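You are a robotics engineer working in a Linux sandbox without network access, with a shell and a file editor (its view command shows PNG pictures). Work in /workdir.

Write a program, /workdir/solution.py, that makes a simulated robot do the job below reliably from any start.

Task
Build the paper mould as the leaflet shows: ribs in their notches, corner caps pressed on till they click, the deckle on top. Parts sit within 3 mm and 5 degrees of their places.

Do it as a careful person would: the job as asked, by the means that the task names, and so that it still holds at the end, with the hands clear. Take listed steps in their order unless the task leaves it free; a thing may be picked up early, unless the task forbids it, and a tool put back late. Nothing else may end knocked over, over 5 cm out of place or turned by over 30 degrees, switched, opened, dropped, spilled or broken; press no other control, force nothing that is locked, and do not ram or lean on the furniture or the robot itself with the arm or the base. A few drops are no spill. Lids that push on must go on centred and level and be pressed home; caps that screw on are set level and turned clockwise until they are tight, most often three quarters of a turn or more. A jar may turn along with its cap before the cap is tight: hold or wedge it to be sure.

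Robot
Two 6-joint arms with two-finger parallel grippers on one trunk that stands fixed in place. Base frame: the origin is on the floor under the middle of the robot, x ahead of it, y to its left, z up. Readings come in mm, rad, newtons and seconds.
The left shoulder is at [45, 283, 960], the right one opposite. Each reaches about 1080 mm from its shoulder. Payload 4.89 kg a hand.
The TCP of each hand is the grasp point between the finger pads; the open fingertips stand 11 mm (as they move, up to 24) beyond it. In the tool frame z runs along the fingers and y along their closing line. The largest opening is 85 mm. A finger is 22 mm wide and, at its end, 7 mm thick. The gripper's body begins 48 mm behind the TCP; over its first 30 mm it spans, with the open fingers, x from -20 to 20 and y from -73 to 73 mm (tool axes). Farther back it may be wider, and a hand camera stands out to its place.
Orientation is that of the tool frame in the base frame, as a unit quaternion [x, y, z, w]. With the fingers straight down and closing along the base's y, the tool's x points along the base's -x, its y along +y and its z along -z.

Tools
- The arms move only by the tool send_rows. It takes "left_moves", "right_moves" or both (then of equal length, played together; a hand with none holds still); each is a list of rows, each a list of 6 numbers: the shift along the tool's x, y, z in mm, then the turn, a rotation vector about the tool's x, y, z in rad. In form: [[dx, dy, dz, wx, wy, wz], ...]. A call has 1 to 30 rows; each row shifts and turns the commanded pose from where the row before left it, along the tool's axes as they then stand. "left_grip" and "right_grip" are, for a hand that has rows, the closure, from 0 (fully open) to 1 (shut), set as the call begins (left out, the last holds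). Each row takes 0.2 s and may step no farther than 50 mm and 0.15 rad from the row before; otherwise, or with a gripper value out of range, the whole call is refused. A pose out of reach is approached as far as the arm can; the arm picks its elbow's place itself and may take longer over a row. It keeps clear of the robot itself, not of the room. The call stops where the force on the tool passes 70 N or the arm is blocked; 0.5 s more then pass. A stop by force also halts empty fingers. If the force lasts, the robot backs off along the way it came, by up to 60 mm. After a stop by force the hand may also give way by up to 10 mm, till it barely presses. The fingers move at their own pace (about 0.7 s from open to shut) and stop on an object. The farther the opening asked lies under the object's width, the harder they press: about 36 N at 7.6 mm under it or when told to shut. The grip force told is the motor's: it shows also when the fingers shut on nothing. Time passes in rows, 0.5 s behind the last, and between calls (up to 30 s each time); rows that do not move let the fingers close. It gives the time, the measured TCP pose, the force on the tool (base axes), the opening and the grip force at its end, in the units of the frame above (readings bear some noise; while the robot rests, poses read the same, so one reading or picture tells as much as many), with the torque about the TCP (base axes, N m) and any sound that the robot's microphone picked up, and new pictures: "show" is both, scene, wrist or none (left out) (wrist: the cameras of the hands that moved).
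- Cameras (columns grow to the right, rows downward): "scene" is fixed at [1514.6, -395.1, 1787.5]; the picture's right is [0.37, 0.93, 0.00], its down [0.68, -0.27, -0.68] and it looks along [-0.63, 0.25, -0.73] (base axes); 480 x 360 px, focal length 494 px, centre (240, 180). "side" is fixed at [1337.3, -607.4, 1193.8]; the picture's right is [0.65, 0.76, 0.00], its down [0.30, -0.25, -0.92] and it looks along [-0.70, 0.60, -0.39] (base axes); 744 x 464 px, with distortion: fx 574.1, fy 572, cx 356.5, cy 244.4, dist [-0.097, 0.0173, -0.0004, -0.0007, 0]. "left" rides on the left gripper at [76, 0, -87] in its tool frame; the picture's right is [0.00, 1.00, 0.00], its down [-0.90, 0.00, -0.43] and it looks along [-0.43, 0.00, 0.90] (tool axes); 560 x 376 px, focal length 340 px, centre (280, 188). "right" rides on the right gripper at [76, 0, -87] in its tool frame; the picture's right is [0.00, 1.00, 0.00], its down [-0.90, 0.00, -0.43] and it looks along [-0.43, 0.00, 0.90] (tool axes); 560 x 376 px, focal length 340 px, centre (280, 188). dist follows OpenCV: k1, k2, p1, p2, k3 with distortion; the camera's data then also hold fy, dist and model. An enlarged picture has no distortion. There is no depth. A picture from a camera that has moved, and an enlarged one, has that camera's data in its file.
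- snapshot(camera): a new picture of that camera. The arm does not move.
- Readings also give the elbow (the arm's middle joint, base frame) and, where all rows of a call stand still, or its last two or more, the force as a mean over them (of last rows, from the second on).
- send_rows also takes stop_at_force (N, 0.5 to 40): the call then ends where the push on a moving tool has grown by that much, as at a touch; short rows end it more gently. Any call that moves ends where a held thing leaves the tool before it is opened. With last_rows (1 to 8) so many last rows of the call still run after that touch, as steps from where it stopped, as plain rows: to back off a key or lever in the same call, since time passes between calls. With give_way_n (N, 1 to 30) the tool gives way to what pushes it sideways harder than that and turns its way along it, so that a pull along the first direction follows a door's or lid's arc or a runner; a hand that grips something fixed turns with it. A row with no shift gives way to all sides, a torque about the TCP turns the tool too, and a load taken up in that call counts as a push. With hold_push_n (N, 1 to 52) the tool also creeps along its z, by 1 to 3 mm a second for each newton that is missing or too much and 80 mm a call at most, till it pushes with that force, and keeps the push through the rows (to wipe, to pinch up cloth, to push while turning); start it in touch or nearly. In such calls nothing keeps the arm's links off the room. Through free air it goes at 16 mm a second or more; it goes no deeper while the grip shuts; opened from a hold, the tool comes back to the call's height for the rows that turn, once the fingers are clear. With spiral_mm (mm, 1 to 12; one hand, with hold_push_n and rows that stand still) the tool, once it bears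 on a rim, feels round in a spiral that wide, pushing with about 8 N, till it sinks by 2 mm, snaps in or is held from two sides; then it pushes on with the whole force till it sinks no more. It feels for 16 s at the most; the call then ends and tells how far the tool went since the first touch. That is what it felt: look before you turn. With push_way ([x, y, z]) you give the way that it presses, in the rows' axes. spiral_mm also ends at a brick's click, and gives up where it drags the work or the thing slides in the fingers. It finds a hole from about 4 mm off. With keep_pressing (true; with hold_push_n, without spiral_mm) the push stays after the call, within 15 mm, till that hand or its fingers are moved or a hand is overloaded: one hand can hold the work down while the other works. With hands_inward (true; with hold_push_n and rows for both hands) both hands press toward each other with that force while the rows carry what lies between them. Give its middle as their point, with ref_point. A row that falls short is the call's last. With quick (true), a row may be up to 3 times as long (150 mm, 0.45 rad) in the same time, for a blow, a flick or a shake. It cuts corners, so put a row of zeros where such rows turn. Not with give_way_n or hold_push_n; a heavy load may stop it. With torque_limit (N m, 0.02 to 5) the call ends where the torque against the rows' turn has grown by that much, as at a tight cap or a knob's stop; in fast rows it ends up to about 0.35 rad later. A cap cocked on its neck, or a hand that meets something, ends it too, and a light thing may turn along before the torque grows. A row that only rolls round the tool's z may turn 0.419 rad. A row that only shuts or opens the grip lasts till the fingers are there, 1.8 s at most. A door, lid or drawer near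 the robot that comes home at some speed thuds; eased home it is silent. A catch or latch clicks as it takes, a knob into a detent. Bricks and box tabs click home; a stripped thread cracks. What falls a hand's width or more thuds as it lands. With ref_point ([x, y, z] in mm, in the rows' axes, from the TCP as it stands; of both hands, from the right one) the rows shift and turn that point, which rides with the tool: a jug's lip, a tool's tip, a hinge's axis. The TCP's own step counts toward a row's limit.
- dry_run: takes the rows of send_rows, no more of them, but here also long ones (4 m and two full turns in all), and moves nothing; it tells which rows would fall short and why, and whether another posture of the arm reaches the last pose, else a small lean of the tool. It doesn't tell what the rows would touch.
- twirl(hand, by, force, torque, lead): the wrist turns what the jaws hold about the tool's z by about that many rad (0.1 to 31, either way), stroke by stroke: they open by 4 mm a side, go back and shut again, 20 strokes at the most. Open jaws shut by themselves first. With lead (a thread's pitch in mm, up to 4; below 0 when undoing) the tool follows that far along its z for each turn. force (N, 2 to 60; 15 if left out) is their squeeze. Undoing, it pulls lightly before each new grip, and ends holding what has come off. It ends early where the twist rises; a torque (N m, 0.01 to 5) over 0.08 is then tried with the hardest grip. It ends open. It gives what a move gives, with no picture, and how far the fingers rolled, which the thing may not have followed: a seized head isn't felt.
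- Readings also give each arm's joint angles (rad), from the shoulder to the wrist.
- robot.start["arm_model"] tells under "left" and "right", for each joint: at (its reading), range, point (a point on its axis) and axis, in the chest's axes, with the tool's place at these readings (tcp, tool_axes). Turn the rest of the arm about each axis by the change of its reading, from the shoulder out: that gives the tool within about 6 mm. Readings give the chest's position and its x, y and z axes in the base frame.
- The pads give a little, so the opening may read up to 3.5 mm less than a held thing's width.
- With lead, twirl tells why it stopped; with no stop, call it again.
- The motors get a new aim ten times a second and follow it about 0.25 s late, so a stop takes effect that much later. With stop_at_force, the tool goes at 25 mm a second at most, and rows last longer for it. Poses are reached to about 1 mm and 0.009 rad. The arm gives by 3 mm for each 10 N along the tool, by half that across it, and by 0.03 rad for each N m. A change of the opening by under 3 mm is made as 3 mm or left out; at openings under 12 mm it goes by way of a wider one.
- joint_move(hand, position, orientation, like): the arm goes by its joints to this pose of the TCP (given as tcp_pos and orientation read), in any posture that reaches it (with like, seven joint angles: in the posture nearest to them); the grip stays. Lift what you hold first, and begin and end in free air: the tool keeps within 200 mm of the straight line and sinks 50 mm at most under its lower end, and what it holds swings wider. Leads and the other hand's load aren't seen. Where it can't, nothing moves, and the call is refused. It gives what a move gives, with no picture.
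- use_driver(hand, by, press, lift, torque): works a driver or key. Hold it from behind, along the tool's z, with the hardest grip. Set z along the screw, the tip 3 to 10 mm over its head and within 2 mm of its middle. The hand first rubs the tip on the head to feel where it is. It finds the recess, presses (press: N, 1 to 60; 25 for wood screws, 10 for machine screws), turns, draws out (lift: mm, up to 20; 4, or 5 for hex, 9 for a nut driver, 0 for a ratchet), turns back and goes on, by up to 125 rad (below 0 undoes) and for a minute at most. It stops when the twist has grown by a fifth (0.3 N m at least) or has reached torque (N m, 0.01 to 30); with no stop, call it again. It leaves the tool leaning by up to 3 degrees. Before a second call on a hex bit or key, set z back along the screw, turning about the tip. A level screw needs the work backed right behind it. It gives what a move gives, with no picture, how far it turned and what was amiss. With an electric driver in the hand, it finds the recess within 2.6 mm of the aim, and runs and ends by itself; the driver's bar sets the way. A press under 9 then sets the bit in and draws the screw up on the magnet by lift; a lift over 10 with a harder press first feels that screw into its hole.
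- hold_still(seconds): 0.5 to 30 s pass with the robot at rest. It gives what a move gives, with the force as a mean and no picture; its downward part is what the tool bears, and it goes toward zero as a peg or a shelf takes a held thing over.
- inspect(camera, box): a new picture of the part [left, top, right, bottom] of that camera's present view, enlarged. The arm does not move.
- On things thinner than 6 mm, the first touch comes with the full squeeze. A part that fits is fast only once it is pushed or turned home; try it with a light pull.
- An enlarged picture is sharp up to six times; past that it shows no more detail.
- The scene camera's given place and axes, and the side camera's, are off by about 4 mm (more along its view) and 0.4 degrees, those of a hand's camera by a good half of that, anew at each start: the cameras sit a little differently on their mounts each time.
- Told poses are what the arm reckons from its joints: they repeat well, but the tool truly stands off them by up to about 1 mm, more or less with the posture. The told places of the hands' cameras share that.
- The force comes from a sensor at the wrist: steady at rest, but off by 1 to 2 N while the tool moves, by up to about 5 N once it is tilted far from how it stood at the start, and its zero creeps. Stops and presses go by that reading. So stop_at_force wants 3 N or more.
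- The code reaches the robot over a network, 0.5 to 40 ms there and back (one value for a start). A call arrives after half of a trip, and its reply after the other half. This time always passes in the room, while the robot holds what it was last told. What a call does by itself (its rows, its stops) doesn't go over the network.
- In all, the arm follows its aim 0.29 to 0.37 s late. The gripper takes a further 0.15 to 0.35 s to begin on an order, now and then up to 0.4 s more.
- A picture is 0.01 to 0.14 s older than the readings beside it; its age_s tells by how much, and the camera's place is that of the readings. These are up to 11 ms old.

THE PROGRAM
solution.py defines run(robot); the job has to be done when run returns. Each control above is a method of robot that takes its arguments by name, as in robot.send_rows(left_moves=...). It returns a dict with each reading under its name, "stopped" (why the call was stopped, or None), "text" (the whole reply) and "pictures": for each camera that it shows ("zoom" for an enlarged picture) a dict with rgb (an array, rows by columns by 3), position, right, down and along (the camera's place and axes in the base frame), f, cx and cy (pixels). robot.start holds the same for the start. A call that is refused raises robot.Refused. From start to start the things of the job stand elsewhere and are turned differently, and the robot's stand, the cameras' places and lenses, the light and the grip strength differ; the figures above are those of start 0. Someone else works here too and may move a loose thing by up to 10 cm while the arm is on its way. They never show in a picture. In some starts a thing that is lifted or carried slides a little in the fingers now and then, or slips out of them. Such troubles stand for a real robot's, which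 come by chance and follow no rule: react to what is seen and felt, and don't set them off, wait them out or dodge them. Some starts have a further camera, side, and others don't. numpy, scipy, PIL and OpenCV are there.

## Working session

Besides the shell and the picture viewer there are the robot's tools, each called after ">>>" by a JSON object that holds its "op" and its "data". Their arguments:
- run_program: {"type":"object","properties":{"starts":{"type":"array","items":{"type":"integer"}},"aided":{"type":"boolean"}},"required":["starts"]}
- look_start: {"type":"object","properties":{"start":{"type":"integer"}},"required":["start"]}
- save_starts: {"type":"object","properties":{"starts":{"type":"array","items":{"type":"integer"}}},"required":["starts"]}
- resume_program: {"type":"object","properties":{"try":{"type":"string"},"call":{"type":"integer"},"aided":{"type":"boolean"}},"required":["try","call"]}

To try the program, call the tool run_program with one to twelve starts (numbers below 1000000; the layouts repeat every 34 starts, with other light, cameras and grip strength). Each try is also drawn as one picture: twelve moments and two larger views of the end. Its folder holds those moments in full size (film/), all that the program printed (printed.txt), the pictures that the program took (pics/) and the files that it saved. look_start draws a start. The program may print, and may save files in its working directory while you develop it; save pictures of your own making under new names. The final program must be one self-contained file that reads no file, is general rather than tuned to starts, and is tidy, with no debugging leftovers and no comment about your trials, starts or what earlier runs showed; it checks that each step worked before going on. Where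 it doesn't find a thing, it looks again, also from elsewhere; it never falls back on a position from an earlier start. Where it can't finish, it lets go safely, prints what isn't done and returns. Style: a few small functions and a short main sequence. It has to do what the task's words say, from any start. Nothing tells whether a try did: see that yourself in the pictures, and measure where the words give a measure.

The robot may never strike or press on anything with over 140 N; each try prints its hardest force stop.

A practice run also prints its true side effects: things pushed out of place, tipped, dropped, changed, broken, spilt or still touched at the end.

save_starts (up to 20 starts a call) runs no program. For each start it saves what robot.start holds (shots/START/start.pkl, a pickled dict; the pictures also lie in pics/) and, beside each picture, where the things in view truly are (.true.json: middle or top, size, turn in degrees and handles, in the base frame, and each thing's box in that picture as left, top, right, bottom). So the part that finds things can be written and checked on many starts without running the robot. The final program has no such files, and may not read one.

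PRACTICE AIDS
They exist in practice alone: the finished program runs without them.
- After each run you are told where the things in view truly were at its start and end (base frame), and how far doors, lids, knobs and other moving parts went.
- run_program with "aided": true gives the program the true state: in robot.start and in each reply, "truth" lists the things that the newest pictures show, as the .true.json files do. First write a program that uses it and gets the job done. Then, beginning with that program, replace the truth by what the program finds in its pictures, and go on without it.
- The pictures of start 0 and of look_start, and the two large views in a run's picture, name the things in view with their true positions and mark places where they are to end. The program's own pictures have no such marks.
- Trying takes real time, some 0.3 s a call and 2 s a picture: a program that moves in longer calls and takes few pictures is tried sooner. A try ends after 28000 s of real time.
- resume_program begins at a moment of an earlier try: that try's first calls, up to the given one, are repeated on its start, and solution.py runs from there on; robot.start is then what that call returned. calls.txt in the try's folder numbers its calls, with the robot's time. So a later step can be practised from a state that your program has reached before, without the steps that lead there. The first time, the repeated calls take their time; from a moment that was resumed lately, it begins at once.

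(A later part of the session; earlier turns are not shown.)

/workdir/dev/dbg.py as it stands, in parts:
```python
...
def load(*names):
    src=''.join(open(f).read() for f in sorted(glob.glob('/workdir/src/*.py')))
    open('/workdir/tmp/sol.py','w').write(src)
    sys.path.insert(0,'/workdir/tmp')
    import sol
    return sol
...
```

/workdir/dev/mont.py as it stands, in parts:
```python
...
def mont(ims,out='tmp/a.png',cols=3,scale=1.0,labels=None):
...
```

```bash
cd /workdir && cat src/a_geom.py src/b_fit.py
```

```text
"""Builds the paper mould: two side rails, two end rails, four ribs, screen, four caps, deckle.

All parts are found with the hand cameras. Before a part is set down, it and its seat are measured
in the same pictures, so that the errors of arm and camera cancel. Units: mm, rad, N.
"""
import itertools

import cv2
import numpy as np
from scipy.spatial.transform import Rotation

UP = np.array([0.0, 0.0, 1.0])


class Trouble(Exception):
    """A step did not work out."""


# ---------------------------------------------------------------- poses (4 x 4 matrices)

def shifted(x=0.0, y=0.0, z=0.0):
    pose = np.eye(4)
    pose[:3, 3] = x, y, z
    return pose


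def turned(x=0.0, y=0.0, z=0.0):
    pose = np.eye(4)
    pose[:3, :3] = Rotation.from_rotvec([x, y, z]).as_matrix()
    return pose


def stepped(step):
    """The pose of a shift and a rotation vector."""
    return shifted(*step[:3]) @ turned(*step[3:])


def step_between(a, b):
    """The shift and rotation vector, in a's axes, that lead from a to b."""
    d = np.linalg.inv(a) @ b
    return np.r_[d[:3, 3], Rotation.from_matrix(d[:3, :3]).as_rotvec()]


def lying(x, y, z, yaw):
    return shifted(x, y, z) @ turned(z=yaw)


def raised(pose, height):
    return shifted(z=height) @ pose


def yaw_of(pose):
    return np.arctan2(pose[1, 0], pose[0, 0])


def apply(pose, points):
    return np.asarray(points, float) @ pose[:3, :3].T + pose[:3, 3]


def unit(v):
    return v / np.maximum(np.linalg.norm(v, axis=-1, keepdims=True), 1e-9)


FINGERS_DOWN = turned(y=np.pi)


# ---------------------------------------------------------------- shapes of the parts

def box(x0, x1, y0, y1, z0, z1):
    return np.array([[x0, y0, z0], [x1, y1, z1]], float)


def box_distance(points, boxes):
    """Distance of each point to the nearest box, negative inside."""
    out = np.maximum(boxes[:, 0] - points[..., None, :], points[..., None, :] - boxes[:, 1])
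    return (np.linalg.norm(np.maximum(out, 0), axis=-1) + np.minimum(out.max(-1), 0)).min(-1)


class Shape:
    """A solid made of boxes and upright posts (x, y, radius, foot, top), with rims (x, y, z, radius).

    Its origin is under its middle and its length lies along x.
    """

    def __init__(self, boxes=(), posts=(), rims=()):
        self.posts = list(posts)
        self.boxes = np.array(boxes, float).reshape(-1, 2, 3)
        cores = [box(x - r, x + r, y - r, y + r, z0, z1) for x, y, r, z0, z1 in posts]
        self.solid = np.array(list(boxes) + cores)
        self.half = np.abs(self.solid[:, :, :2]).max((0, 1))
        edges = [self._box_edges(b) for b in self.boxes] + [self._rim_edges(*rim) for rim in rims]
        self.edges = np.vstack(edges)
        self.rank = (np.arange(len(self.edges)) * 0.618034) % 1

    def _box_edges(self, b):
        """Points and directions, a millimetre apart, where this box gives the solid an edge."""
        found = []
        for axis, i, j in itertools.product(range(3), (0, 1), (0, 1)):
            u, v = (axis + 1) % 3, (axis + 2) % 3
            along = np.arange(b[0, axis] + 1, b[1, axis] - 0.9)
            edge = np.zeros((len(along), 6))
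            edge[:, axis], edge[:, u], edge[:, v], edge[:, 3 + axis] = along, b[i, u], b[j, v], 1
            around = [s * np.eye(3)[u] + t * np.eye(3)[v] for s in (-0.1, 0.1) for t in (-0.1, 0.1)]
            filled = sum(box_distance(edge[:, :3] + d, self.boxes) <= 0 for d in around)
            found.append(edge[filled == 1])
        return np.vstack(found)

    @staticmethod
    def _rim_edges(x, y, z, radius):
        a = np.linspace(0, 2 * np.pi, int(12 * radius), endpoint=False)
        c, s = np.cos(a), np.sin(a)
        return np.c_[x + radius * c, y + radius * s, z + 0 * a, -s, c, 0 * a]

    def outline(self, eye, density):
        """That share of the edge points, and the flanks of the posts as seen from the eye."""
        found = [self.edges[self.rank < density]]
        for x, y, radius, z0, z1 in self.posts:
            to_eye = eye[:2] - (x, y)
            off = np.linalg.norm(to_eye)
            if off > 4 * radius:
                z = np.arange(z0 + 1, z1 - 0.5, 0.7 / min(density, 1))
                for side in (-1, 1):
                    a = np.arctan2(to_eye[1], to_eye[0]) + side * np.arccos(radius / off)
                    flank = np.tile([x + radius * np.cos(a), y + radius * np.sin(a), 0, 0, 0, 1], (len(z), 1))
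                    flank[:, 2] = z
                    found.append(flank)
        return np.vstack(found)


PIN_X, PIN_Y = 94.0, 69.0
CORNERS = [(sx * PIN_X, sy * PIN_Y) for sx in (-1, 1) for sy in (-1, 1)]
NOTCHES = (-51.0, -17.0, 17.0, 51.0)
NOTCH_FLOOR, FRAME_HEIGHT, PIN_TOP, SCREEN_THICKNESS = 8.0, 22.0, 34.0, 2.5
MAT_THICKNESS, REST_HEIGHT = 2.0, 16.0


def side_rail_shape():
    """Its notches open towards +y."""
    cuts = [-82.5] + [x + d for x in NOTCHES for d in (-4.4, 4.4)] + [82.5]
    teeth = [box(a, b, -1, 11, NOTCH_FLOOR, 22) for a, b in zip(cuts[::2], cuts[1::2])]
    body = [box(-82.5, 82.5, -11, -1, 0, 22), box(-82.5, 82.5, -1, 11, 0, NOTCH_FLOOR),
            box(-105, -82.5, -11, 11, 0, 11), box(82.5, 105, -11, 11, 0, 11)]
    return Shape(body + teeth, posts=[(x, 0, 3, 11, 31) for x in (-PIN_X, PIN_X)],
                 rims=[(x, 0, PIN_TOP, 1.8) for x in (-PIN_X, PIN_X)])


SHAPES = {
    "side rail": side_rail_shape(),
    "end rail": Shape([box(-80, 80, -11, 11, 11, 22), box(-57.5, 57.5, -11, 11, 0, 11)],
                      rims=[(x, 0, 22, 3.5) for x in (-PIN_Y, PIN_Y)]),
    "rib": Shape([box(-68.5, 68.5, -4, 4, 0, 14)]),
    "screen": Shape([box(-105, 105, -80, 80, 0, SCREEN_THICKNESS)],
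                    rims=[(x, y, SCREEN_THICKNESS, 3.5) for x, y in CORNERS]),
    "cap": Shape(posts=[(0, 0, 6.5, 0, 11)], rims=[(0, 0, 15.5, 4.0)]),
    "deckle": Shape([box(-105, 105, -80, -58, 0, 13), box(-105, 105, 58, 80, 0, 13),
                     box(-105, -83, -58, 58, 0, 13), box(83, 105, -58, 58, 0, 13)],
                    rims=[(x, y, 13, 7.5) for x, y in CORNERS]),
    "mat": Shape([box(-125, 125, -100, 100, 0, MAT_THICKNESS)]),
}


class Thing:
    def __init__(self, kind, pose):
        self.kind, self.shape, self.pose = kind, SHAPES[kind], pose

    @property
    def place(self):
        return self.pose[:3, 3]

    def distance(self, points):
        return box_distance(apply(np.linalg.inv(self.pose), points.reshape(-1, 3)),
                            self.shape.solid).reshape(points.shape[:-1])


def fingertip_reach(gap):
    """How far the fingertips stand beyond the TCP at this opening."""
    return np.interp(gap, [0, 22, 34, 50, 68, 85], [24, 24, 23, 20.6, 16.7, 11])


def finger_boxes(gap):
    """Pads, finger backs and knuckles in the tool's frame."""
    tip, y = fingertip_reach(gap), gap / 2
    one = np.array([box(-11, 11, y, y + 8, tip - 38, tip), box(-8, 8, y, y + 15, tip - 44, tip - 5),
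                    box(-15, 15, y, y + 29, -60, tip - 40)])
    other = one.copy()
    other[:, :, 1] = -one[:, ::-1, 1]
    return np.vstack([one, other])


# ---------------------------------------------------------------- fitting shapes to pictures

def camera_pose(picture):
    pose = shifted(*picture["position"])
    axes = np.column_stack([picture[k] for k in ("right", "down", "along")])
    pose[:3, :3] = Rotation.from_matrix(axes).as_matrix()
    return pose


class View:
    """A picture from a hand's camera, with the tool's pose and opening at that time."""

    def __init__(self, picture, arm):
        self.arm, self.tool, self.gap = arm, arm.pose, arm.gap
        self.f, self.centre = picture["f"], np.array([picture["cx"], picture["cy"]]) - 0.5
        self.rgb = cv2.GaussianBlur(np.asarray(picture["rgb"], np.float32), (0, 0), 0.8)
        self.size = np.array(self.rgb.shape[1::-1])

    @property
    def camera(self):
        return self.tool @ self.arm.mount

    def project(self, points):
        local = apply(np.linalg.inv(self.camera), points)
        return self.centre + self.f * local[..., :2] / np.maximum(local[..., 2:], 1.0)

    def inside(self, pixels, margin=0.0):
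        return np.all((pixels >= margin) & (pixels <= self.size - 1 - margin), axis=-1)

    def hides(self, pose, boxes, points):
        """Which points lie behind these boxes."""
        back = np.linalg.inv(pose)
        eye, ends = apply(back, self.camera[:3, 3]), apply(back, points)
        rays = (ends - eye) * (1 - 0.3 / np.linalg.norm(ends - eye, axis=1, keepdims=True)) + 1e-9
        a, b = (boxes[:, 0] - eye) / rays[:, None], (boxes[:, 1] - eye) / rays[:, None]
        near, far = np.minimum(a, b).max(2), np.maximum(a, b).min(2)
        return ((near < far) & (near < 1) & (far > 0)).any(1)

    def behind_fingers(self, points, margin=1.0):
        return self.hides(self.tool, finger_boxes(self.gap) + [[-margin], [margin]], points)

    def colours(self, pixels, image=None):
        maps = np.float32(pixels).reshape(len(pixels), -1, 2)
        return cv2.remap(self.rgb if image is None else image, maps[..., 0], maps[..., 1],
                         cv2.INTER_LINEAR, borderMode=cv2.BORDER_REPLICATE)


class Edges:
    """The edge points of a thing that one view shows, and the picture's contrast across them."""

    def __init__(self, thing, view, others=()):
        self.thing, self.view = thing, view
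        eye = apply(np.linalg.inv(thing.pose), view.camera[:3, 3])
        edges = thing.shape.outline(eye, view.f / np.linalg.norm(eye) / 4)
        edges = edges[view.inside(view.project(apply(thing.pose, edges[:, :3])), 4)]
        points = apply(thing.pose, edges[:, :3])
        hidden = view.behind_fingers(points) | view.hides(thing.pose, thing.shape.boxes, points)
        for other in others:
            if other is not thing and other.kind != "mat" and np.linalg.norm(other.place - thing.place) < 280:
                hidden |= view.hides(other.pose, other.shape.solid + [[-0.9], [0.9]], points)
        self.points, self.ways = edges[~hidden, :3], edges[~hidden, 3:]

    def measure(self, reach):
        """Samples the contrast up to reach (mm) either side, and how the edges move with the poses."""
        view = self.view
        to_camera = np.linalg.inv(view.camera) @ self.thing.pose
        local = apply(to_camera, self.points)
        planes = np.cross(local, self.ways @ to_camera[:3, :3].T)
        planes /= np.linalg.norm(planes[:, :2], axis=1, keepdims=True)
        normals, push = planes[:, :2], planes * view.f / local[:, 2:]
        self.by_mount = -np.c_[push, np.cross(local, push)]
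        push = push @ to_camera[:3, :3]
        self.by_pose = np.c_[push, np.cross(self.points, push)]
        self.scale = view.f / np.median(local[:, 2])
        self.reach = max(2.5, reach * self.scale)
        self.offsets = np.arange(-int(self.reach) - 2, int(self.reach) + 3.0)
        line = view.project(apply(self.thing.pose, self.points))[:, None] + self.offsets[:, None] * normals[:, None]
        along = normals[:, None, ::-1] * [1.3, -1.3]
        colour = sum(view.colours(line + k * along) for k in (-1, 0, 1)) / 3
        slope = np.gradient(colour, axis=1)
        grey = slope.mean(2, keepdims=True)
        change = np.sqrt(grey[..., 0] ** 2 + 1.5 * ((slope - grey) ** 2).sum(2))
        self.contrast = change / (40 + colour.mean((1, 2))[:, None])

    def nearest(self):
        """For each point, the offset (px) of the likeliest edge in the picture and its weight."""
        c = self.contrast
        left, mid, right = c[:, :-2], c[:, 1:-1], c[:, 2:]
        worth = ((mid >= left) & (mid > right)) * mid * np.exp(-1.5 * (self.offsets[1:-1] / self.reach) ** 2)
        at = np.arange(len(c)), worth.argmax(1)
        fraction = (right[at] - left[at]) / np.maximum(4 * mid[at] - 2 * left[at] - 2 * right[at], 1e-6)
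        weight = (worth[at] > 0) * mid[at] ** 2 / (mid[at] ** 2 + 0.03 ** 2)
        return self.offsets[1:-1][at[1]] + np.clip(fraction, -1, 1), weight

    def equations(self):
        offset, weight = self.nearest()
        weight = weight / (1 + (offset / max(0.7, 0.4 * self.reach)) ** 2) ** 2
        return offset, weight * min(1.0, 150 / len(weight))

    def score(self, steps, blur):
        """How much contrast the edges would meet after each of these steps of the pose."""
        c = cv2.dilate(np.float32(self.contrast ** 2 / (self.contrast ** 2 + 0.05 ** 2)),
                       np.ones((1, 2 * int(blur * self.scale) + 1), np.uint8))
        at = np.rint(np.float32(steps) @ np.float32(self.by_pose.T) - self.offsets[0]).astype(np.int32)
        return c[np.arange(len(c)), np.clip(at, 0, len(self.offsets) - 1)].sum(1)


def edges_in(thing, views, others):
    found = [Edges(thing, view, others) for view in views]
    return [e for e in found if len(e.points) >= 6]


def support(edges):
    """The share of the edge points that have an edge in the picture just where they should."""
    shares = []
    for e in edges:
        e.measure(0.5)
        offset, weight = e.nearest()
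        shares.append((weight > 0.2) & (np.abs(offset) < max(0.9, 0.25 * e.scale)))
    return float(np.concatenate(shares).mean()) if shares else 0.0


def search(thing, views, others, reach, axes=(0, 1, 5)):
    """Moves the thing's pose, by up to reach along or about these axes, to where it fits best."""
    edges = edges_in(thing, views, others)
    if not edges:
        return
    steps = np.zeros((13 ** len(axes), 6))
    steps[:, axes] = list(itertools.product(np.linspace(-reach, reach, 13), repeat=len(axes)))
    worth = 1 - 0.04 * (steps ** 2).sum(1) / reach ** 2
    steps[:, 3:] /= max(thing.shape.half[0], 40)
    for e in edges:
        e.measure(2 * reach)
    worth *= sum(e.score(steps, reach / 10) for e in edges)
    thing.pose = thing.pose @ stepped(steps[worth.argmax()])


def fit(thing, views, others, spread, reaches=(1.5, 1.0, 0.6, 0.4)):
    """Refines the thing's pose, which is known to within spread (6 values); gives the support."""
    edges, start = edges_in(thing, views, others), thing.pose
    prior = np.diag(1 / np.square(spread))
    for reach in reaches if edges else ():
        lhs, rhs = prior.copy(), -prior @ step_between(start, thing.pose)
        for e in edges:
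            e.measure(reach)
            offset, weight = e.equations()
            lhs += e.by_pose.T * weight @ e.by_pose
            rhs += e.by_pose.T * weight @ offset
        thing.pose = thing.pose @ stepped(np.linalg.solve(lhs, rhs))
    return support(edges)
```

```bash
cd /workdir && cat src/c_arm.py dev/p5.py dev/rec.py dev/dbg.py dev/mont.py dev/t1.py
```

```text
# ---------------------------------------------------------------- the arms

UPPER_ARM, FOREARM, WRIST_OFFSET, WRIST_LINK, HAND_LENGTH = 425.0, 392.0, 134.0, 100.0, 242.0
ROLL_LIMIT = 2.95
HAND_BALLS = np.array([[0, 0, -190, 48], [0, 0, -130, 45], [0, 45, -60, 26], [0, -45, -60, 26],
                       [76, 0, -92, 26], [0, 45, -5, 18], [0, -45, -5, 18]], float)
STILL = [0.0] * 6


def glide(a, b, pace, long_way=False, count=1):
    """Poses from a to b, at most pace mm apart; the tool swings and rolls evenly on the way."""
    axis = np.cross(a[:3, 2], b[:3, 2])
    swing = unit(axis) * np.arctan2(np.linalg.norm(axis), a[:3, 2] @ b[:3, 2])
    roll = yaw_of(np.linalg.inv(turned(*swing) @ a) @ b)
    roll -= long_way * np.copysign(2 * np.pi, roll)
    way = b[:3, 3] - a[:3, 3]
    count = max(count, int(np.ceil(np.linalg.norm(way) / pace)),
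                int(np.ceil((abs(roll) + np.linalg.norm(swing)) / min(0.14, max(pace, 12) / 200))))
    t = np.arange(1, count + 1)[:, None] / count
    poses = np.tile(np.eye(4), (count, 1, 1))
    poses[:, :3, :3] = (Rotation.from_rotvec(t * swing) * Rotation.from_matrix(a[:3, :3])
                        * Rotation.from_rotvec(t * roll * UP)).as_matrix()
    poses[:, :3, 3] = a[:3, 3] + t * way
    return list(poses)


class Arm:
    """One arm: its readings, the pose it was last told (aim), its camera and its reach."""

    def __init__(self, bench, side):
        self.bench, self.side, self.sign = bench, side, 1 if side == "left" else -1
        start = bench.robot.start
        model = start["arm_model"][side]
        self.base = np.add(model["point"][0], start["chest position"])
        self.read(start)
        self.aim = self.pose
        tool = self.pose.copy()
        tool[:3, :3] = Rotation.from_matrix(np.transpose(model["tool_axes"])).as_matrix()
        self.told_mount = np.linalg.inv(tool) @ camera_pose(start["pictures"][side])
        self.mount = self.told_mount
        self.held = self.grip = None

    def read(self, reply):
        self.pose = shifted(*reply[self.side + "_tcp_pos"])
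        self.pose[:3, :3] = Rotation.from_quat(reply[self.side + "_orientation"]).as_matrix()
        self.gap = reply[self.side + "_finger_gap"]
        self.force = np.array(reply.get(self.side + "_mean force") or reply[self.side + "_wrist_force"])

    def view(self, around=None, zoom=3.0):
        """Takes a picture, or an enlarged one around a point."""
        robot = self.bench.robot
        if around is None:
            picture = robot.snapshot(camera=self.side)["pictures"][self.side]
        else:
            whole = View(robot.start["pictures"][self.side], self)
            half = np.rint(whole.size / zoom / 2)
            middle = np.rint(np.clip(whole.project(around), half, whole.size - half))
            frame = [int(v) for v in np.r_[middle - half, middle + half]]
            picture = robot.inspect(camera=self.side, box=frame)["pictures"]["zoom"]
        self.pose = self.pose.copy()
        self.pose[:3, :3] = (camera_pose(picture) @ np.linalg.inv(self.told_mount))[:3, :3]
        return View(picture, self)

    def posture(self, poses):
        """For each pose: spare reach, the last joint's angle, and the arm as balls (x, y, z, radius)."""
        poses = np.asarray(poses)
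        ahead, back = poses[:, :3, 2], -poses[:, :3, 0]
        wrist = poses[:, :3, 3] - HAND_LENGTH * ahead - self.base
        inward = -self.sign * WRIST_OFFSET
        heading = (np.arctan2(wrist[:, 1], wrist[:, 0])
                   - np.arcsin(np.clip(inward / np.hypot(wrist[:, 0], wrist[:, 1]), -1, 1)))
        out = np.c_[np.cos(heading), np.sin(heading), 0 * heading]
        across = np.cross(UP, out)
        link = unit(np.cross(ahead, across))
        roll = np.arctan2((np.cross(link, back) * ahead).sum(1), (link * back).sum(1))
        end = wrist - WRIST_LINK * link - inward * across
        forward, span = (end * out).sum(1), np.linalg.norm(end, axis=1)
        lift = np.arctan2(end[:, 2], forward) + np.arccos(np.clip(
            (UPPER_ARM ** 2 + span ** 2 - FOREARM ** 2) / (2 * UPPER_ARM * span), -1, 1))
        elbow = UPPER_ARM * (np.cos(lift)[:, None] * out + np.sin(lift)[:, None] * UP)
        joints = [(elbow + (end - elbow) * t, 50) for t in (0.2, 0.4, 0.6, 0.8)]
        joints += [(end, 62), (end + inward * across, 58), (wrist, 55)]
        balls = [np.c_[self.base + centre, np.full(len(poses), radius)] for centre, radius in joints]
        balls += [np.c_[poses[:, :3] @ np.r_[ball[:3], 1], np.full(len(poses), ball[3])] for ball in HAND_BALLS]
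        spare = np.minimum(UPPER_ARM + FOREARM - span, np.minimum(span - 150, forward - 60))
        return spare, roll, np.stack(balls, 1)

    def can_take(self, poses, spare=10.0):
        """Which of these poses are in reach, with the arm clear of the leaflet and of what lies about."""
        left, roll, balls = self.posture(poses)
        low = (balls[:, :-2, 2] - balls[:, :-2, 3]).min(1) < self.bench.table + 12
        return (left > spare) & (np.abs(roll) < ROLL_LIMIT) & ~low & (self.bench.leaflet_gap(balls).min(1) > 8)

    def route(self, goal, height, pace):
        """Poses that lead up to at least this TCP height, across, and down to the goal."""
        start = self.aim
        for level, tuck in itertools.product((height, height + 70, self.bench.table + 330), (0, 120, 240)):
            stops = [raised(p, max(0, level - p[2, 3])) for p in (start, goal)]
            if tuck:
                inward = unit((self.base - (start[:3, 3] + goal[:3, 3]) / 2) * [1, 1, 0]) * tuck
                stops[1:1] = [shifted(*inward) @ p for p in stops]
            stops = [start] + stops + [goal]
            for long_way in (False, True):
                legs = [(a, b, long_way and i == len(stops) // 2 - 1)
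                        for i, (a, b) in enumerate(zip(stops, stops[1:]))]
                poses = [p for a, b, way in legs if way or not np.allclose(a, b) for p in glide(a, b, pace, way)]
                rolls = self.posture([start] + poses)[1]
                if not poses or (self.can_take(poses, 3)[1:].all() and np.abs(np.diff(rolls)).max() < 1):
                    return poses
        raise Trouble(f"the {self.side} arm finds no way to {goal[:3, 3].round()}")

    def rows(self, poses):
        steps = [step_between(a, b) for a, b in zip([self.aim] + poses, poses)]
        return [[float(v) for v in step] for step in steps]

    def follow(self, poses, **options):
        """Plays the poses; gives the reason if a call was stopped."""
        for i in range(0, len(poses), 30):
            stopped = self.bench.send({self: poses[i:i + 30]}, **options)
            if stopped:
                return stopped
        return None

    def travel(self, goal, height=None, pace=45.0):
        height = self.bench.table + 100 if height is None else height
        stopped = self.follow(self.route(goal, height, pace))
        if stopped:
            raise Trouble(f"the {self.side} arm was stopped on its way: {stopped}")

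    def rise(self, height, pace=20.0, **options):
        return self.follow(glide(self.aim, raised(self.aim, height), pace), **options)

    def set_gap(self, gap):
        self.bench.send({self: [self.aim]}, **{self.side + "_grip": float(np.clip(1 - gap / 85, 0, 1))})

    def park(self):
        goal = shifted(330, self.sign * 500, self.bench.table + 370) @ FINGERS_DOWN
        if np.linalg.norm(goal[:3, 3] - self.aim[:3, 3]) > 5:
            self.travel(goal)

    def outlook(self, point, distance, towards=UP):
        """The best pose from which the camera sees the point from about this way, and its cost."""
        looks = []
        for lean, way, roll in itertools.product((0, 0.2, 0.44, 0.7), range(8), range(12)):
            if lean or not way:
                camera = turned(*(lean * np.array([np.cos(way * np.pi / 4), np.sin(way * np.pi / 4), 0])))
                looks.append(camera @ turned(z=roll * np.pi / 6) @ FINGERS_DOWN @ shifted(z=-distance))
        looks = shifted(*point) @ turned(*np.cross(UP, towards)) @ np.array(looks)
        poses = looks @ np.linalg.inv(self.mount)
        change = Rotation.from_matrix(self.aim[:3, :3].T @ poses[:, :3, :3]).magnitude()
        cost = np.arccos(np.clip(-looks[:, :3, 2] @ towards, -1, 1)) + 0.08 * change + 0.4 * (1 + poses[:, 2, 2])
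        cost[~self.can_take(poses, 15) | (poses[:, 2, 3] < self.bench.table + 85)] = np.inf
        return poses[cost.argmin()], cost.min()

class Bench:
    def __init__(self, robot):
        self.robot, self.table = robot, 740.0
        self.arms = [Arm(self, side) for side in ("left", "right")]
    def leaflet_gap(self, balls): return np.full(balls.shape[:-1], 99.0)
    def send(self, paths, **options):
        reply = self.robot.send_rows(**{arm.side + "_moves": arm.rows(p) for arm, p in paths.items()}, **options)
        for arm in self.arms: arm.read(reply)
        for arm, p in paths.items():
            off=step_between(p[-1],arm.pose)
            if np.abs(off[:3]).max()>1.5 or np.abs(off[3:]).max()>.012: print('off',arm.side,off.round(3),reply['stopped'])
            arm.aim = arm.pose if reply["stopped"] else p[-1]
        return reply["stopped"]
def run(robot):
    import pickle
    b=Bench(robot); L,R=b.arms; out=[]
    def keep(arm,tag):
        p=robot.snapshot(camera=arm.side)['pictures'][arm.side]
        pose=arm.pose.copy(); pose[:3,:3]=(camera_pose(p) @ np.linalg.inv(arm.told_mount))[:3,:3]
        out.append((tag,arm.side,pose,arm.told_mount,p))
    lf=[t for t in robot.start['truth'] if t['name']=='mould leaflet'][0]['centre']
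    sc=[t for t in robot.start['truth'] if t['name']=='wire screen'][0]['centre']
    mx=round((sc[0]+272)/50)*50; my=round((lf[1]-305-20)/50)*50+20
    for a in b.arms: a.rise(1110-a.pose[2,3],45); a.park()
    for a in (R,L):
        a.travel(a.outlook([680,a.sign*60+45,740],480)[0],1080); keep(a,'first')
        for yaw,pitch,dx,dy,z in ((-1.9,0,0,0,230),(0,0,0,0,230),(1.9,0,0,0,230),(1.57,.45,0,0,190),(0,.45,0,0,190),(0,-.3,-90,0,160),(0,0,-70,-a.sign*-50,140)):
            h=np.arctan2(my-a.base[1],mx-a.base[0])
            g=lying(mx+dx,my+dy,740+z,h+yaw)@FINGERS_DOWN@turned(y=pitch)
            if a.can_take([g])[0]: a.travel(g); keep(a,'cal')
        for x in (-300,-110,80,270,430):
            g,c=a.outlook([mx+x,my+(70 if a is L else -150),740],430); a.travel(g,1050); keep(a,'survey')
        a.park()
    pickle.dump((out,robot.start['truth']),open('survey.pkl','wb'))

class Recorder:
    def __init__(s,robot):
        s._r=robot; s.start=robot.start; s.Refused=robot.Refused; s.log=[('start',{},robot.start)]
    def __getattr__(s,name):
        f=getattr(s._r,name)
        def call(**kw):
            r=f(**kw); s.log.append((name,kw,r)); return r
        return call
    def save(s):
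        import pickle,copy
        out=[]
        for n,kw,r in s.log:
            r=dict(r)
            r['pictures']={k:{**p,'rgb':cv2.imencode('.png',np.asarray(p['rgb']))[1]} for k,p in (r.get('pictures') or {}).items()}
            out.append((n,kw,r))
        pickle.dump(out,open('rec.pkl','wb'))
import sys,pickle,glob,os
sys.path.insert(0,'/workdir/dev')
from mont import mont
def load(*names):
    src=''.join(open(f).read() for f in sorted(glob.glob('/workdir/src/*.py')))
    open('/workdir/tmp/sol.py','w').write(src)
    sys.path.insert(0,'/workdir/tmp')
    import sol
    return sol
S=load()
import numpy as np, cv2
np.set_printoptions(precision=2,suppress=True,linewidth=200)
def draw(view,things,others=(),k=1,fingers=False):
    im=cv2.resize(np.clip(view.rgb,0,255).astype(np.uint8),None,fx=k,fy=k,interpolation=cv2.INTER_CUBIC)
    for t in things:
        for e in S.edges_in(t,[view],others):
            e.measure(0.5); off,w=e.nearest()
            px=(view.project(S.apply(t.pose,e.points))+0.5)*k-0.5
            for p,o,ww in zip(px,off,w):
                ok=ww>0.2 and abs(o)<max(0.9,0.25*e.scale)
                cv2.circle(im,(int(p[0]*16),int(p[1]*16)),12,(0,255,0) if ok else (255,0,255),-1,cv2.LINE_AA,4)
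    if fingers:
        sh=S.Shape(list(S.finger_boxes(view.gap)))
        for p in (view.project(S.apply(view.tool,sh.edges[:,:3]))+0.5)*k-0.5:
            if abs(p).max()<3000: cv2.circle(im,(int(p[0]*16),int(p[1]*16)),8,(0,255,255),-1,cv2.LINE_AA,4)
    return im
import sys,pickle
from PIL import Image,ImageDraw
import numpy as np
def mont(ims,out='tmp/a.png',cols=3,scale=1.0,labels=None):
    ims=[Image.fromarray(m) if isinstance(m,np.ndarray) else m for m in ims]
    w=int(max(m.width for m in ims)*scale); h=int(max(m.height for m in ims)*scale)
    W=Image.new('RGB',(w*cols,h*((len(ims)+cols-1)//cols)))
    for i,m in enumerate(ims):
        m=m.convert('RGB')
        if scale!=1: m=m.resize((int(m.width*scale),int(m.height*scale)),Image.LANCZOS)
        if labels: ImageDraw.Draw(m).text((3,3),str(labels[i]),fill=(255,255,0))
        W.paste(m,(w*(i%cols),h*(i//cols)))
    W.save(out)
if __name__=='__main__':
    L=pickle.load(open(sys.argv[1],'rb')); idx=eval(sys.argv[2]) if len(sys.argv)>2 else range(len(L))
    idx=[i for i in idx if i<len(L)]
    mont([L[i]['pic']['rgb'] for i in idx],cols=int(sys.argv[3]) if len(sys.argv)>3 else 3,scale=float(sys.argv[4]) if len(sys.argv)>4 else 1,labels=[f"{i} {L[i]['tag']}" for i in idx])
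    print(len(L))
from dbg import *
L=pickle.load(open('runs/005_start0/log.pkl','rb'))
class A: pass
a=A(); a.gap=85; a.mount=S.shifted(76,0,-87)@np.array([[0,-.9031,-.4294,0],[1,0,0,0],[0,-.4294,.9031,0],[0,0,0,1]])
def V(i):
    a.pose=S.camera_pose(L[i]['pic'])@np.linalg.inv(a.mount); return S.View(L[i]['pic'],a)
ims=[]
d=np.radians
for kind,pose,idx in (('side rail',(650,-49,742,0),(0,1,2)),('side rail',(650,-49,742,0),(3,4,5)),('end rail',(490,-113,740,d(105)),(6,7)),('end rail',(490,-113,740,d(105)),(8,9)),('cap',(656,-4,742,0),(12,13)),('rib',(883,-118,740,d(76)),(14,15)),('deckle',(912,69,740,d(-1)),(16,17)),('screen',(350,85,756,d(-5)),(18,19))):
    t=S.Thing(kind,S.lying(*pose)); vs=[V(i) for i in idx]
    S.search(t,vs[:1],[],6); q=S.fit(t,vs[:1],[],[3,3,4,.01,.01,.05],(3,2,1.5,1,1,.5)); q2=S.fit(t,vs,[],[3,3,4,.01,.01,.05],(1,1,.6,.4,.3))
    print(kind,q,q2,S.step_between(S.lying(*pose),t.pose)*[1,1,1,1e3,1e3,1e3])
    ims+=[draw(v,[t],fingers=(v is vs[0])) for v in (vs if len(ims)==0 else vs[1:])]
mont(ims,cols=3,scale=1.1)
```

```bash
cd /workdir && cat > dev/sv.py <<'E'
from dbg import *
import glob
def survey(n):
    f=glob.glob(f'/workdir/runs/*_start{n}/survey.pkl')[0]
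    return pickle.load(open(f,'rb'))
ALL=[3,35,36,38,42,45,49,54,55,59,63,66,67]
E
python3 -c "
import sys; sys.path.insert(0,'dev')
from sv import *
L,T=survey(49)
mont([l[4]['rgb'] for l in L],cols=5,scale=0.62,labels=[f'{i} {l[0]} {l[1]}' for i,l in enumerate(L)])
for t in T: print(t)
" | cut -c1-220
```

```text
{'name': 'labelled side rail', 'centre': [604.0, -144.0, 759.0], 'size': [210.0, 22.0, 34.0], 'yaw': 0.0, 'tilt': 0, 'foot_top_z': [742.0, 776.0]}
{'name': 'plain side rail', 'centre': [573.0, -229.0, 757.0], 'size': [210.0, 22.0, 34.0], 'yaw': -164.0, 'tilt': 0, 'foot_top_z': [740.0, 774.0]}
{'name': 'end rail', 'centre': [416.0, -205.0, 751.0], 'size': [22.0, 160.0, 22.0], 'yaw': -1.0, 'tilt': 0, 'foot_top_z': [740.0, 762.0]}
{'name': 'end rail', 'centre': [327.0, -193.0, 751.0], 'size': [22.0, 160.0, 22.0], 'yaw': -9.0, 'tilt': 0, 'foot_top_z': [740.0, 762.0]}
{'name': 'mould rib', 'centre': [598.0, -60.0, 749.0], 'size': [8.0, 137.0, 14.0], 'yaw': -99.0, 'tilt': 0, 'foot_top_z': [742.0, 756.0]}
{'name': 'mould rib', 'centre': [956.0, 23.0, 747.0], 'size': [8.0, 137.0, 14.0], 'yaw': 170.0, 'tilt': 0, 'foot_top_z': [740.0, 754.0]}
{'name': 'mould rib', 'centre': [847.0, -200.0, 747.0], 'size': [8.0, 137.0, 14.0], 'yaw': 23.0, 'tilt': 0, 'foot_top_z': [740.0, 754.0]}
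{'name': 'mould rib', 'centre': [1013.0, -164.0, 747.0], 'size': [8.0, 137.0, 14.0], 'yaw': -8.0, 'tilt': 0, 'foot_top_z': [740.0, 754.0]}
{'name': 'wire screen', 'centre': [351.0, 4.0, 757.0], 'size': [210.0, 160.0, 2.0], 'yaw': -4.0, 'tilt': 0, 'foot_top_z': [756.0, 758.0]}
{'name': 'deckle frame', 'centre': [782.0, 1.0, 748.0], 'size': [210.0, 160.0, 13.0], 'yaw': 96.0, 'tilt': 1, 'foot_top_z': [740.0, 755.0]}
{'name': 'corner cap', 'centre': [574.0, -294.0, 748.0], 'size': [13.0, 13.0, 16.0], 'yaw': -35.0, 'tilt': 0, 'foot_top_z': [740.0, 755.0]}
{'name': 'corner cap', 'centre': [326.0, -301.0, 748.0], 'size': [13.0, 13.0, 16.0], 'yaw': 19.0, 'tilt': 0, 'foot_top_z': [740.0, 755.0]}
{'name': 'corner cap', 'centre': [608.0, 64.0, 748.0], 'size': [13.0, 13.0, 16.0], 'yaw': -3.0, 'tilt': 0, 'foot_top_z': [740.0, 755.0]}
{'name': 'corner cap', 'centre': [500.0, -95.0, 750.0], 'size': [13.0, 13.0, 16.0], 'yaw': 32.0, 'tilt': 0, 'foot_top_z': [742.0, 757.0]}
{'name': 'mould leaflet', 'centre': [664.0, 237.0, 873.0], 'size': [420.0, 193.0, 265.0], 'yaw': 2.0, 'tilt': 0, 'foot_top_z': [740.0, 1005.0]}
```

View /workdir/tmp/a.png

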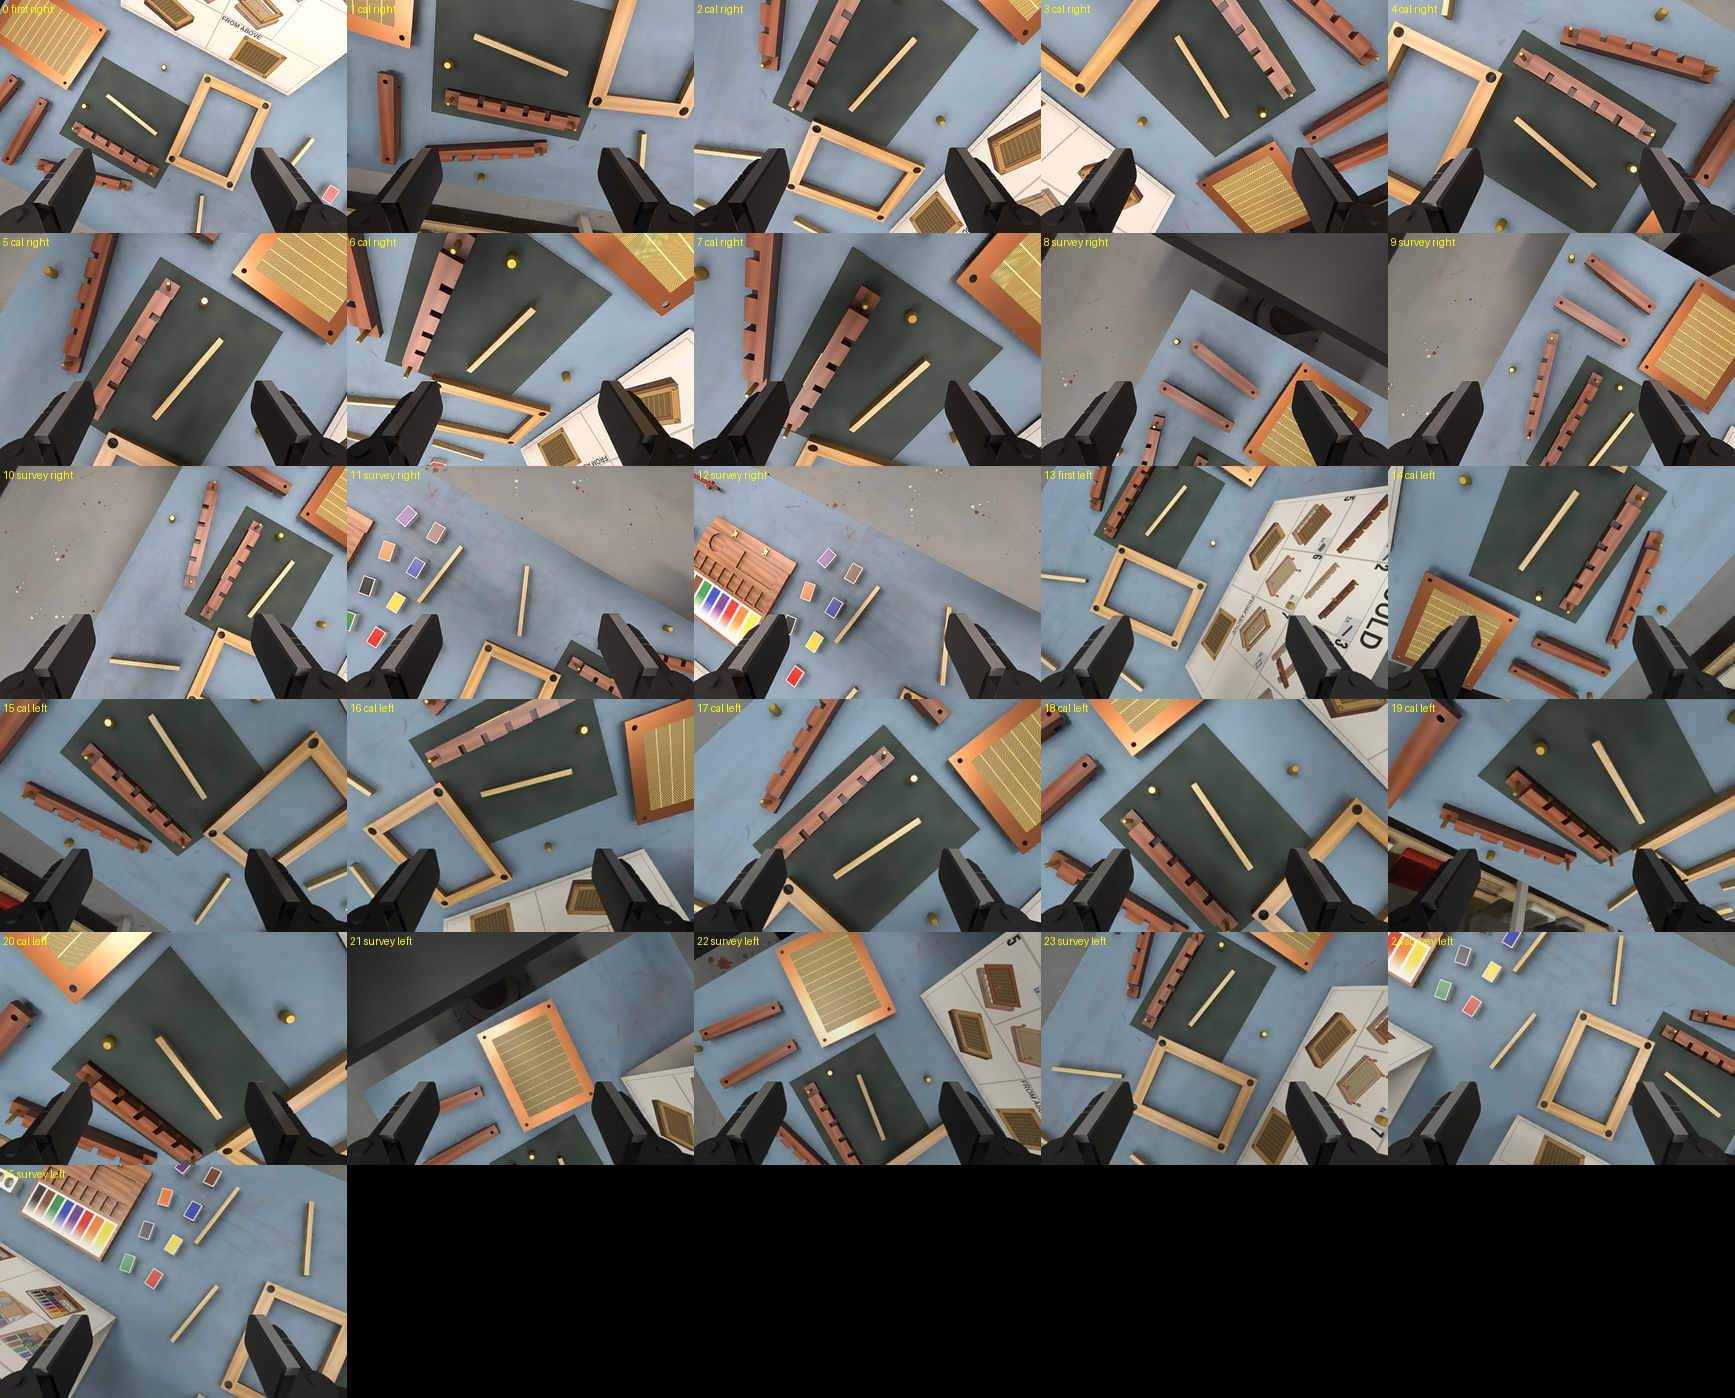

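```bash
cd /workdir && python3 -c "
import sys; sys.path.insert(0,'dev')
from sv import *
ims=[];lab=[]
for n in range(0,34,2):
    s=pickle.load(open(f'shots/{n}/start.pkl','rb')); ims.append(s['pictures']['scene']['rgb']); lab.append(n)
mont(ims[:16],cols=4,scale=0.9,labels=lab)
for n in range(34):
    s=pickle.load(open(f'shots/{n}/start.pkl','rb')); p=s['pictures']['scene']; print(n,np.round(p['position']),round(p['f']),list(s['pictures']), np.round(s['left_tcp_pos']),np.round(s['right_tcp_pos']),s['chest position'])
"
```

```text
0 [1515. -395. 1788.] 494 ['scene', 'right', 'left', 'side'] [ 660.  218. 1044.] [ 609. -392. 1042.] [0.1, -0.0, 959.9]
1 [   8. -541. 1364.] 430 ['scene', 'right', 'left', 'side'] [ 650.  183. 1071.] [ 600. -327. 1047.] [0.1, 0.0, 960.0]
2 [  13. -724. 1165.] 453 ['scene', 'right', 'left', 'side'] [ 518.  216. 1091.] [ 663. -314.  996.] [0.1, 0.2, 960.1]
3 [1728. -647. 1644.] 494 ['scene', 'right', 'left', 'side'] [550. 105. 987.] [ 530. -276. 1006.] [0.1, -0.2, 959.8]
4 [  36. -681. 1213.] 437 ['scene', 'right', 'left', 'side'] [ 517.  215. 1072.] [ 659. -278. 1001.] [0.0, 0.1, 960.0]
5 [1478. -258. 1470.] 454 ['scene', 'right', 'left', 'side'] [ 646.  202. 1016.] [ 518. -214. 1079.] [-0.1, -0.1, 960.0]
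6 [1817. -464. 2055.] 494 ['scene', 'right', 'left', 'side'] [ 687.  288. 1001.] [ 610. -409. 1019.] [0.2, 0.1, 960.2]
7 [1207. -424. 1562.] 430 ['scene', 'right', 'left', 'side'] [ 524.  198. 1054.] [ 570. -179. 1051.] [-0.1, -0.1, 960.0]
8 [1354. -978. 1528.] 494 ['scene', 'right', 'left', 'side'] [ 544.  136. 1025.] [ 504. -315.  991.] [-0.0, 0.3, 960.0]
9 [  99. -664. 1415.] 456 ['scene', 'right', 'left', 'side'] [ 660.  231. 1079.] [ 623. -259. 1059.] [-0.0, -0.0, 960.2]
10 [1388. -586. 1942.] 494 ['scene', 'right', 'left', 'side'] [ 546.  127. 1003.] [ 561. -264. 1025.] [-0.1, -0.1, 960.1]
11 [-160. -128. 1217.] 418 ['scene', 'right', 'left', 'side'] [ 525.  196. 1078.] [ 701. -252. 1014.] [0.1, 0.0, 960.0]
12 [1342. -296. 1542.] 424 ['scene', 'right', 'left', 'side'] [ 610.  214. 1082.] [ 586. -380. 1065.] [-0.1, -0.1, 960.1]
13 [  52. -620. 1384.] 412 ['scene', 'right', 'left', 'side'] [ 556.   70. 1051.] [ 678. -384. 1023.] [-0.1, -0.1, 960.0]
14 [ -43. -920. 1155.] 494 ['scene', 'right', 'left', 'side'] [ 664.  393. 1023.] [ 540. -151. 1042.] [-0.1, -0.1, 960.1]
15 [1162. -590. 1508.] 384 ['scene', 'right', 'left', 'side'] [ 554.   86. 1086.] [ 610. -341. 1086.] [0.0, 0.2, 960.0]
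16 [1180. -513. 1469.] 430 ['scene', 'right', 'left', 'side'] [ 526.  376. 1034.] [ 554.  -88. 1000.] [-0.0, -0.1, 960.0]
17 [-229. -187. 1212.] 429 ['scene', 'right', 'left', 'side'] [614. 272. 986.] [ 564. -352. 1002.] [-0.1, 0.0, 959.9]
18 [1249. -505. 1423.] 407 ['scene', 'right', 'left', 'side'] [ 519.  213. 1009.] [ 523. -203. 1051.] [0.0, 0.2, 959.9]
19 [1072. -486. 1611.] 423 ['scene', 'right', 'left', 'side'] [ 634.  162. 1044.] [ 503. -248. 1058.] [0.2, -0.1, 959.9]
20 [1309. -304. 1554.] 402 ['scene', 'right', 'left', 'side'] [ 690.  366. 1016.] [ 660. -202. 1048.] [-0.2, 0.1, 959.9]
21 [1323. -474. 1390.] 432 ['scene', 'right', 'left', 'side'] [ 634.  161. 1027.] [ 489. -353. 1029.] [0.2, 0.1, 960.0]
22 [1695. -529. 1590.] 494 ['scene', 'right', 'left', 'side'] [ 508.  236. 1053.] [ 528. -278. 1007.] [-0.1, -0.0, 960.0]
23 [-112.  -47. 1369.] 399 ['scene', 'right', 'left', 'side'] [ 673.  368. 1074.] [ 602. -177. 1054.] [0.0, -0.1, 960.1]
24 [ -96. -753. 1122.] 479 ['scene', 'right', 'left', 'side'] [677. 166. 987.] [ 705. -371. 1050.] [-0.2, 0.1, 960.0]
25 [1357. -242. 1462.] 369 ['scene', 'right', 'left', 'side'] [ 695.  235. 1022.] [ 686. -347. 1051.] [-0.1, 0.2, 960.0]
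26 [1163. -183. 1646.] 346 ['scene', 'right', 'left', 'side'] [ 540.  148. 1088.] [ 629. -347. 1012.] [-0.0, 0.1, 960.0]
27 [1375. -480. 1893.] 494 ['scene', 'right', 'left', 'side'] [ 547.  281. 1020.] [ 645. -296. 1069.] [-0.2, 0.0, 959.9]
28 [ -23. -549. 1399.] 450 ['scene', 'right', 'left', 'side'] [ 544.  134. 1047.] [ 554. -307. 1092.] [-0.1, -0.0, 960.1]
29 [1166. -713. 1542.] 401 ['scene', 'right', 'left', 'side'] [ 589.   97. 1045.] [ 541. -381. 1052.] [-0.0, 0.0, 959.9]
30 [1434. -275. 1362.] 449 ['scene', 'right', 'left', 'side'] [536. 164. 992.] [ 525. -198. 1071.] [-0.1, -0.0, 959.8]
31 [   8. -685. 1112.] 464 ['scene', 'right', 'left', 'side'] [ 530.  182. 1080.] [ 507. -335. 1035.] [-0.2, 0.1, 959.9]
32 [1321. -433. 1523.] 445 ['scene', 'right', 'left', 'side'] [624. 236. 988.] [ 572. -368. 1073.] [-0.1, 0.0, 960.0]
33 [1234. -434. 1598.] 435 ['scene', 'right', 'left', 'side'] [ 637.  144. 1066.] [ 653. -282.  964.] [-0.0, -0.0, 959.9]
```

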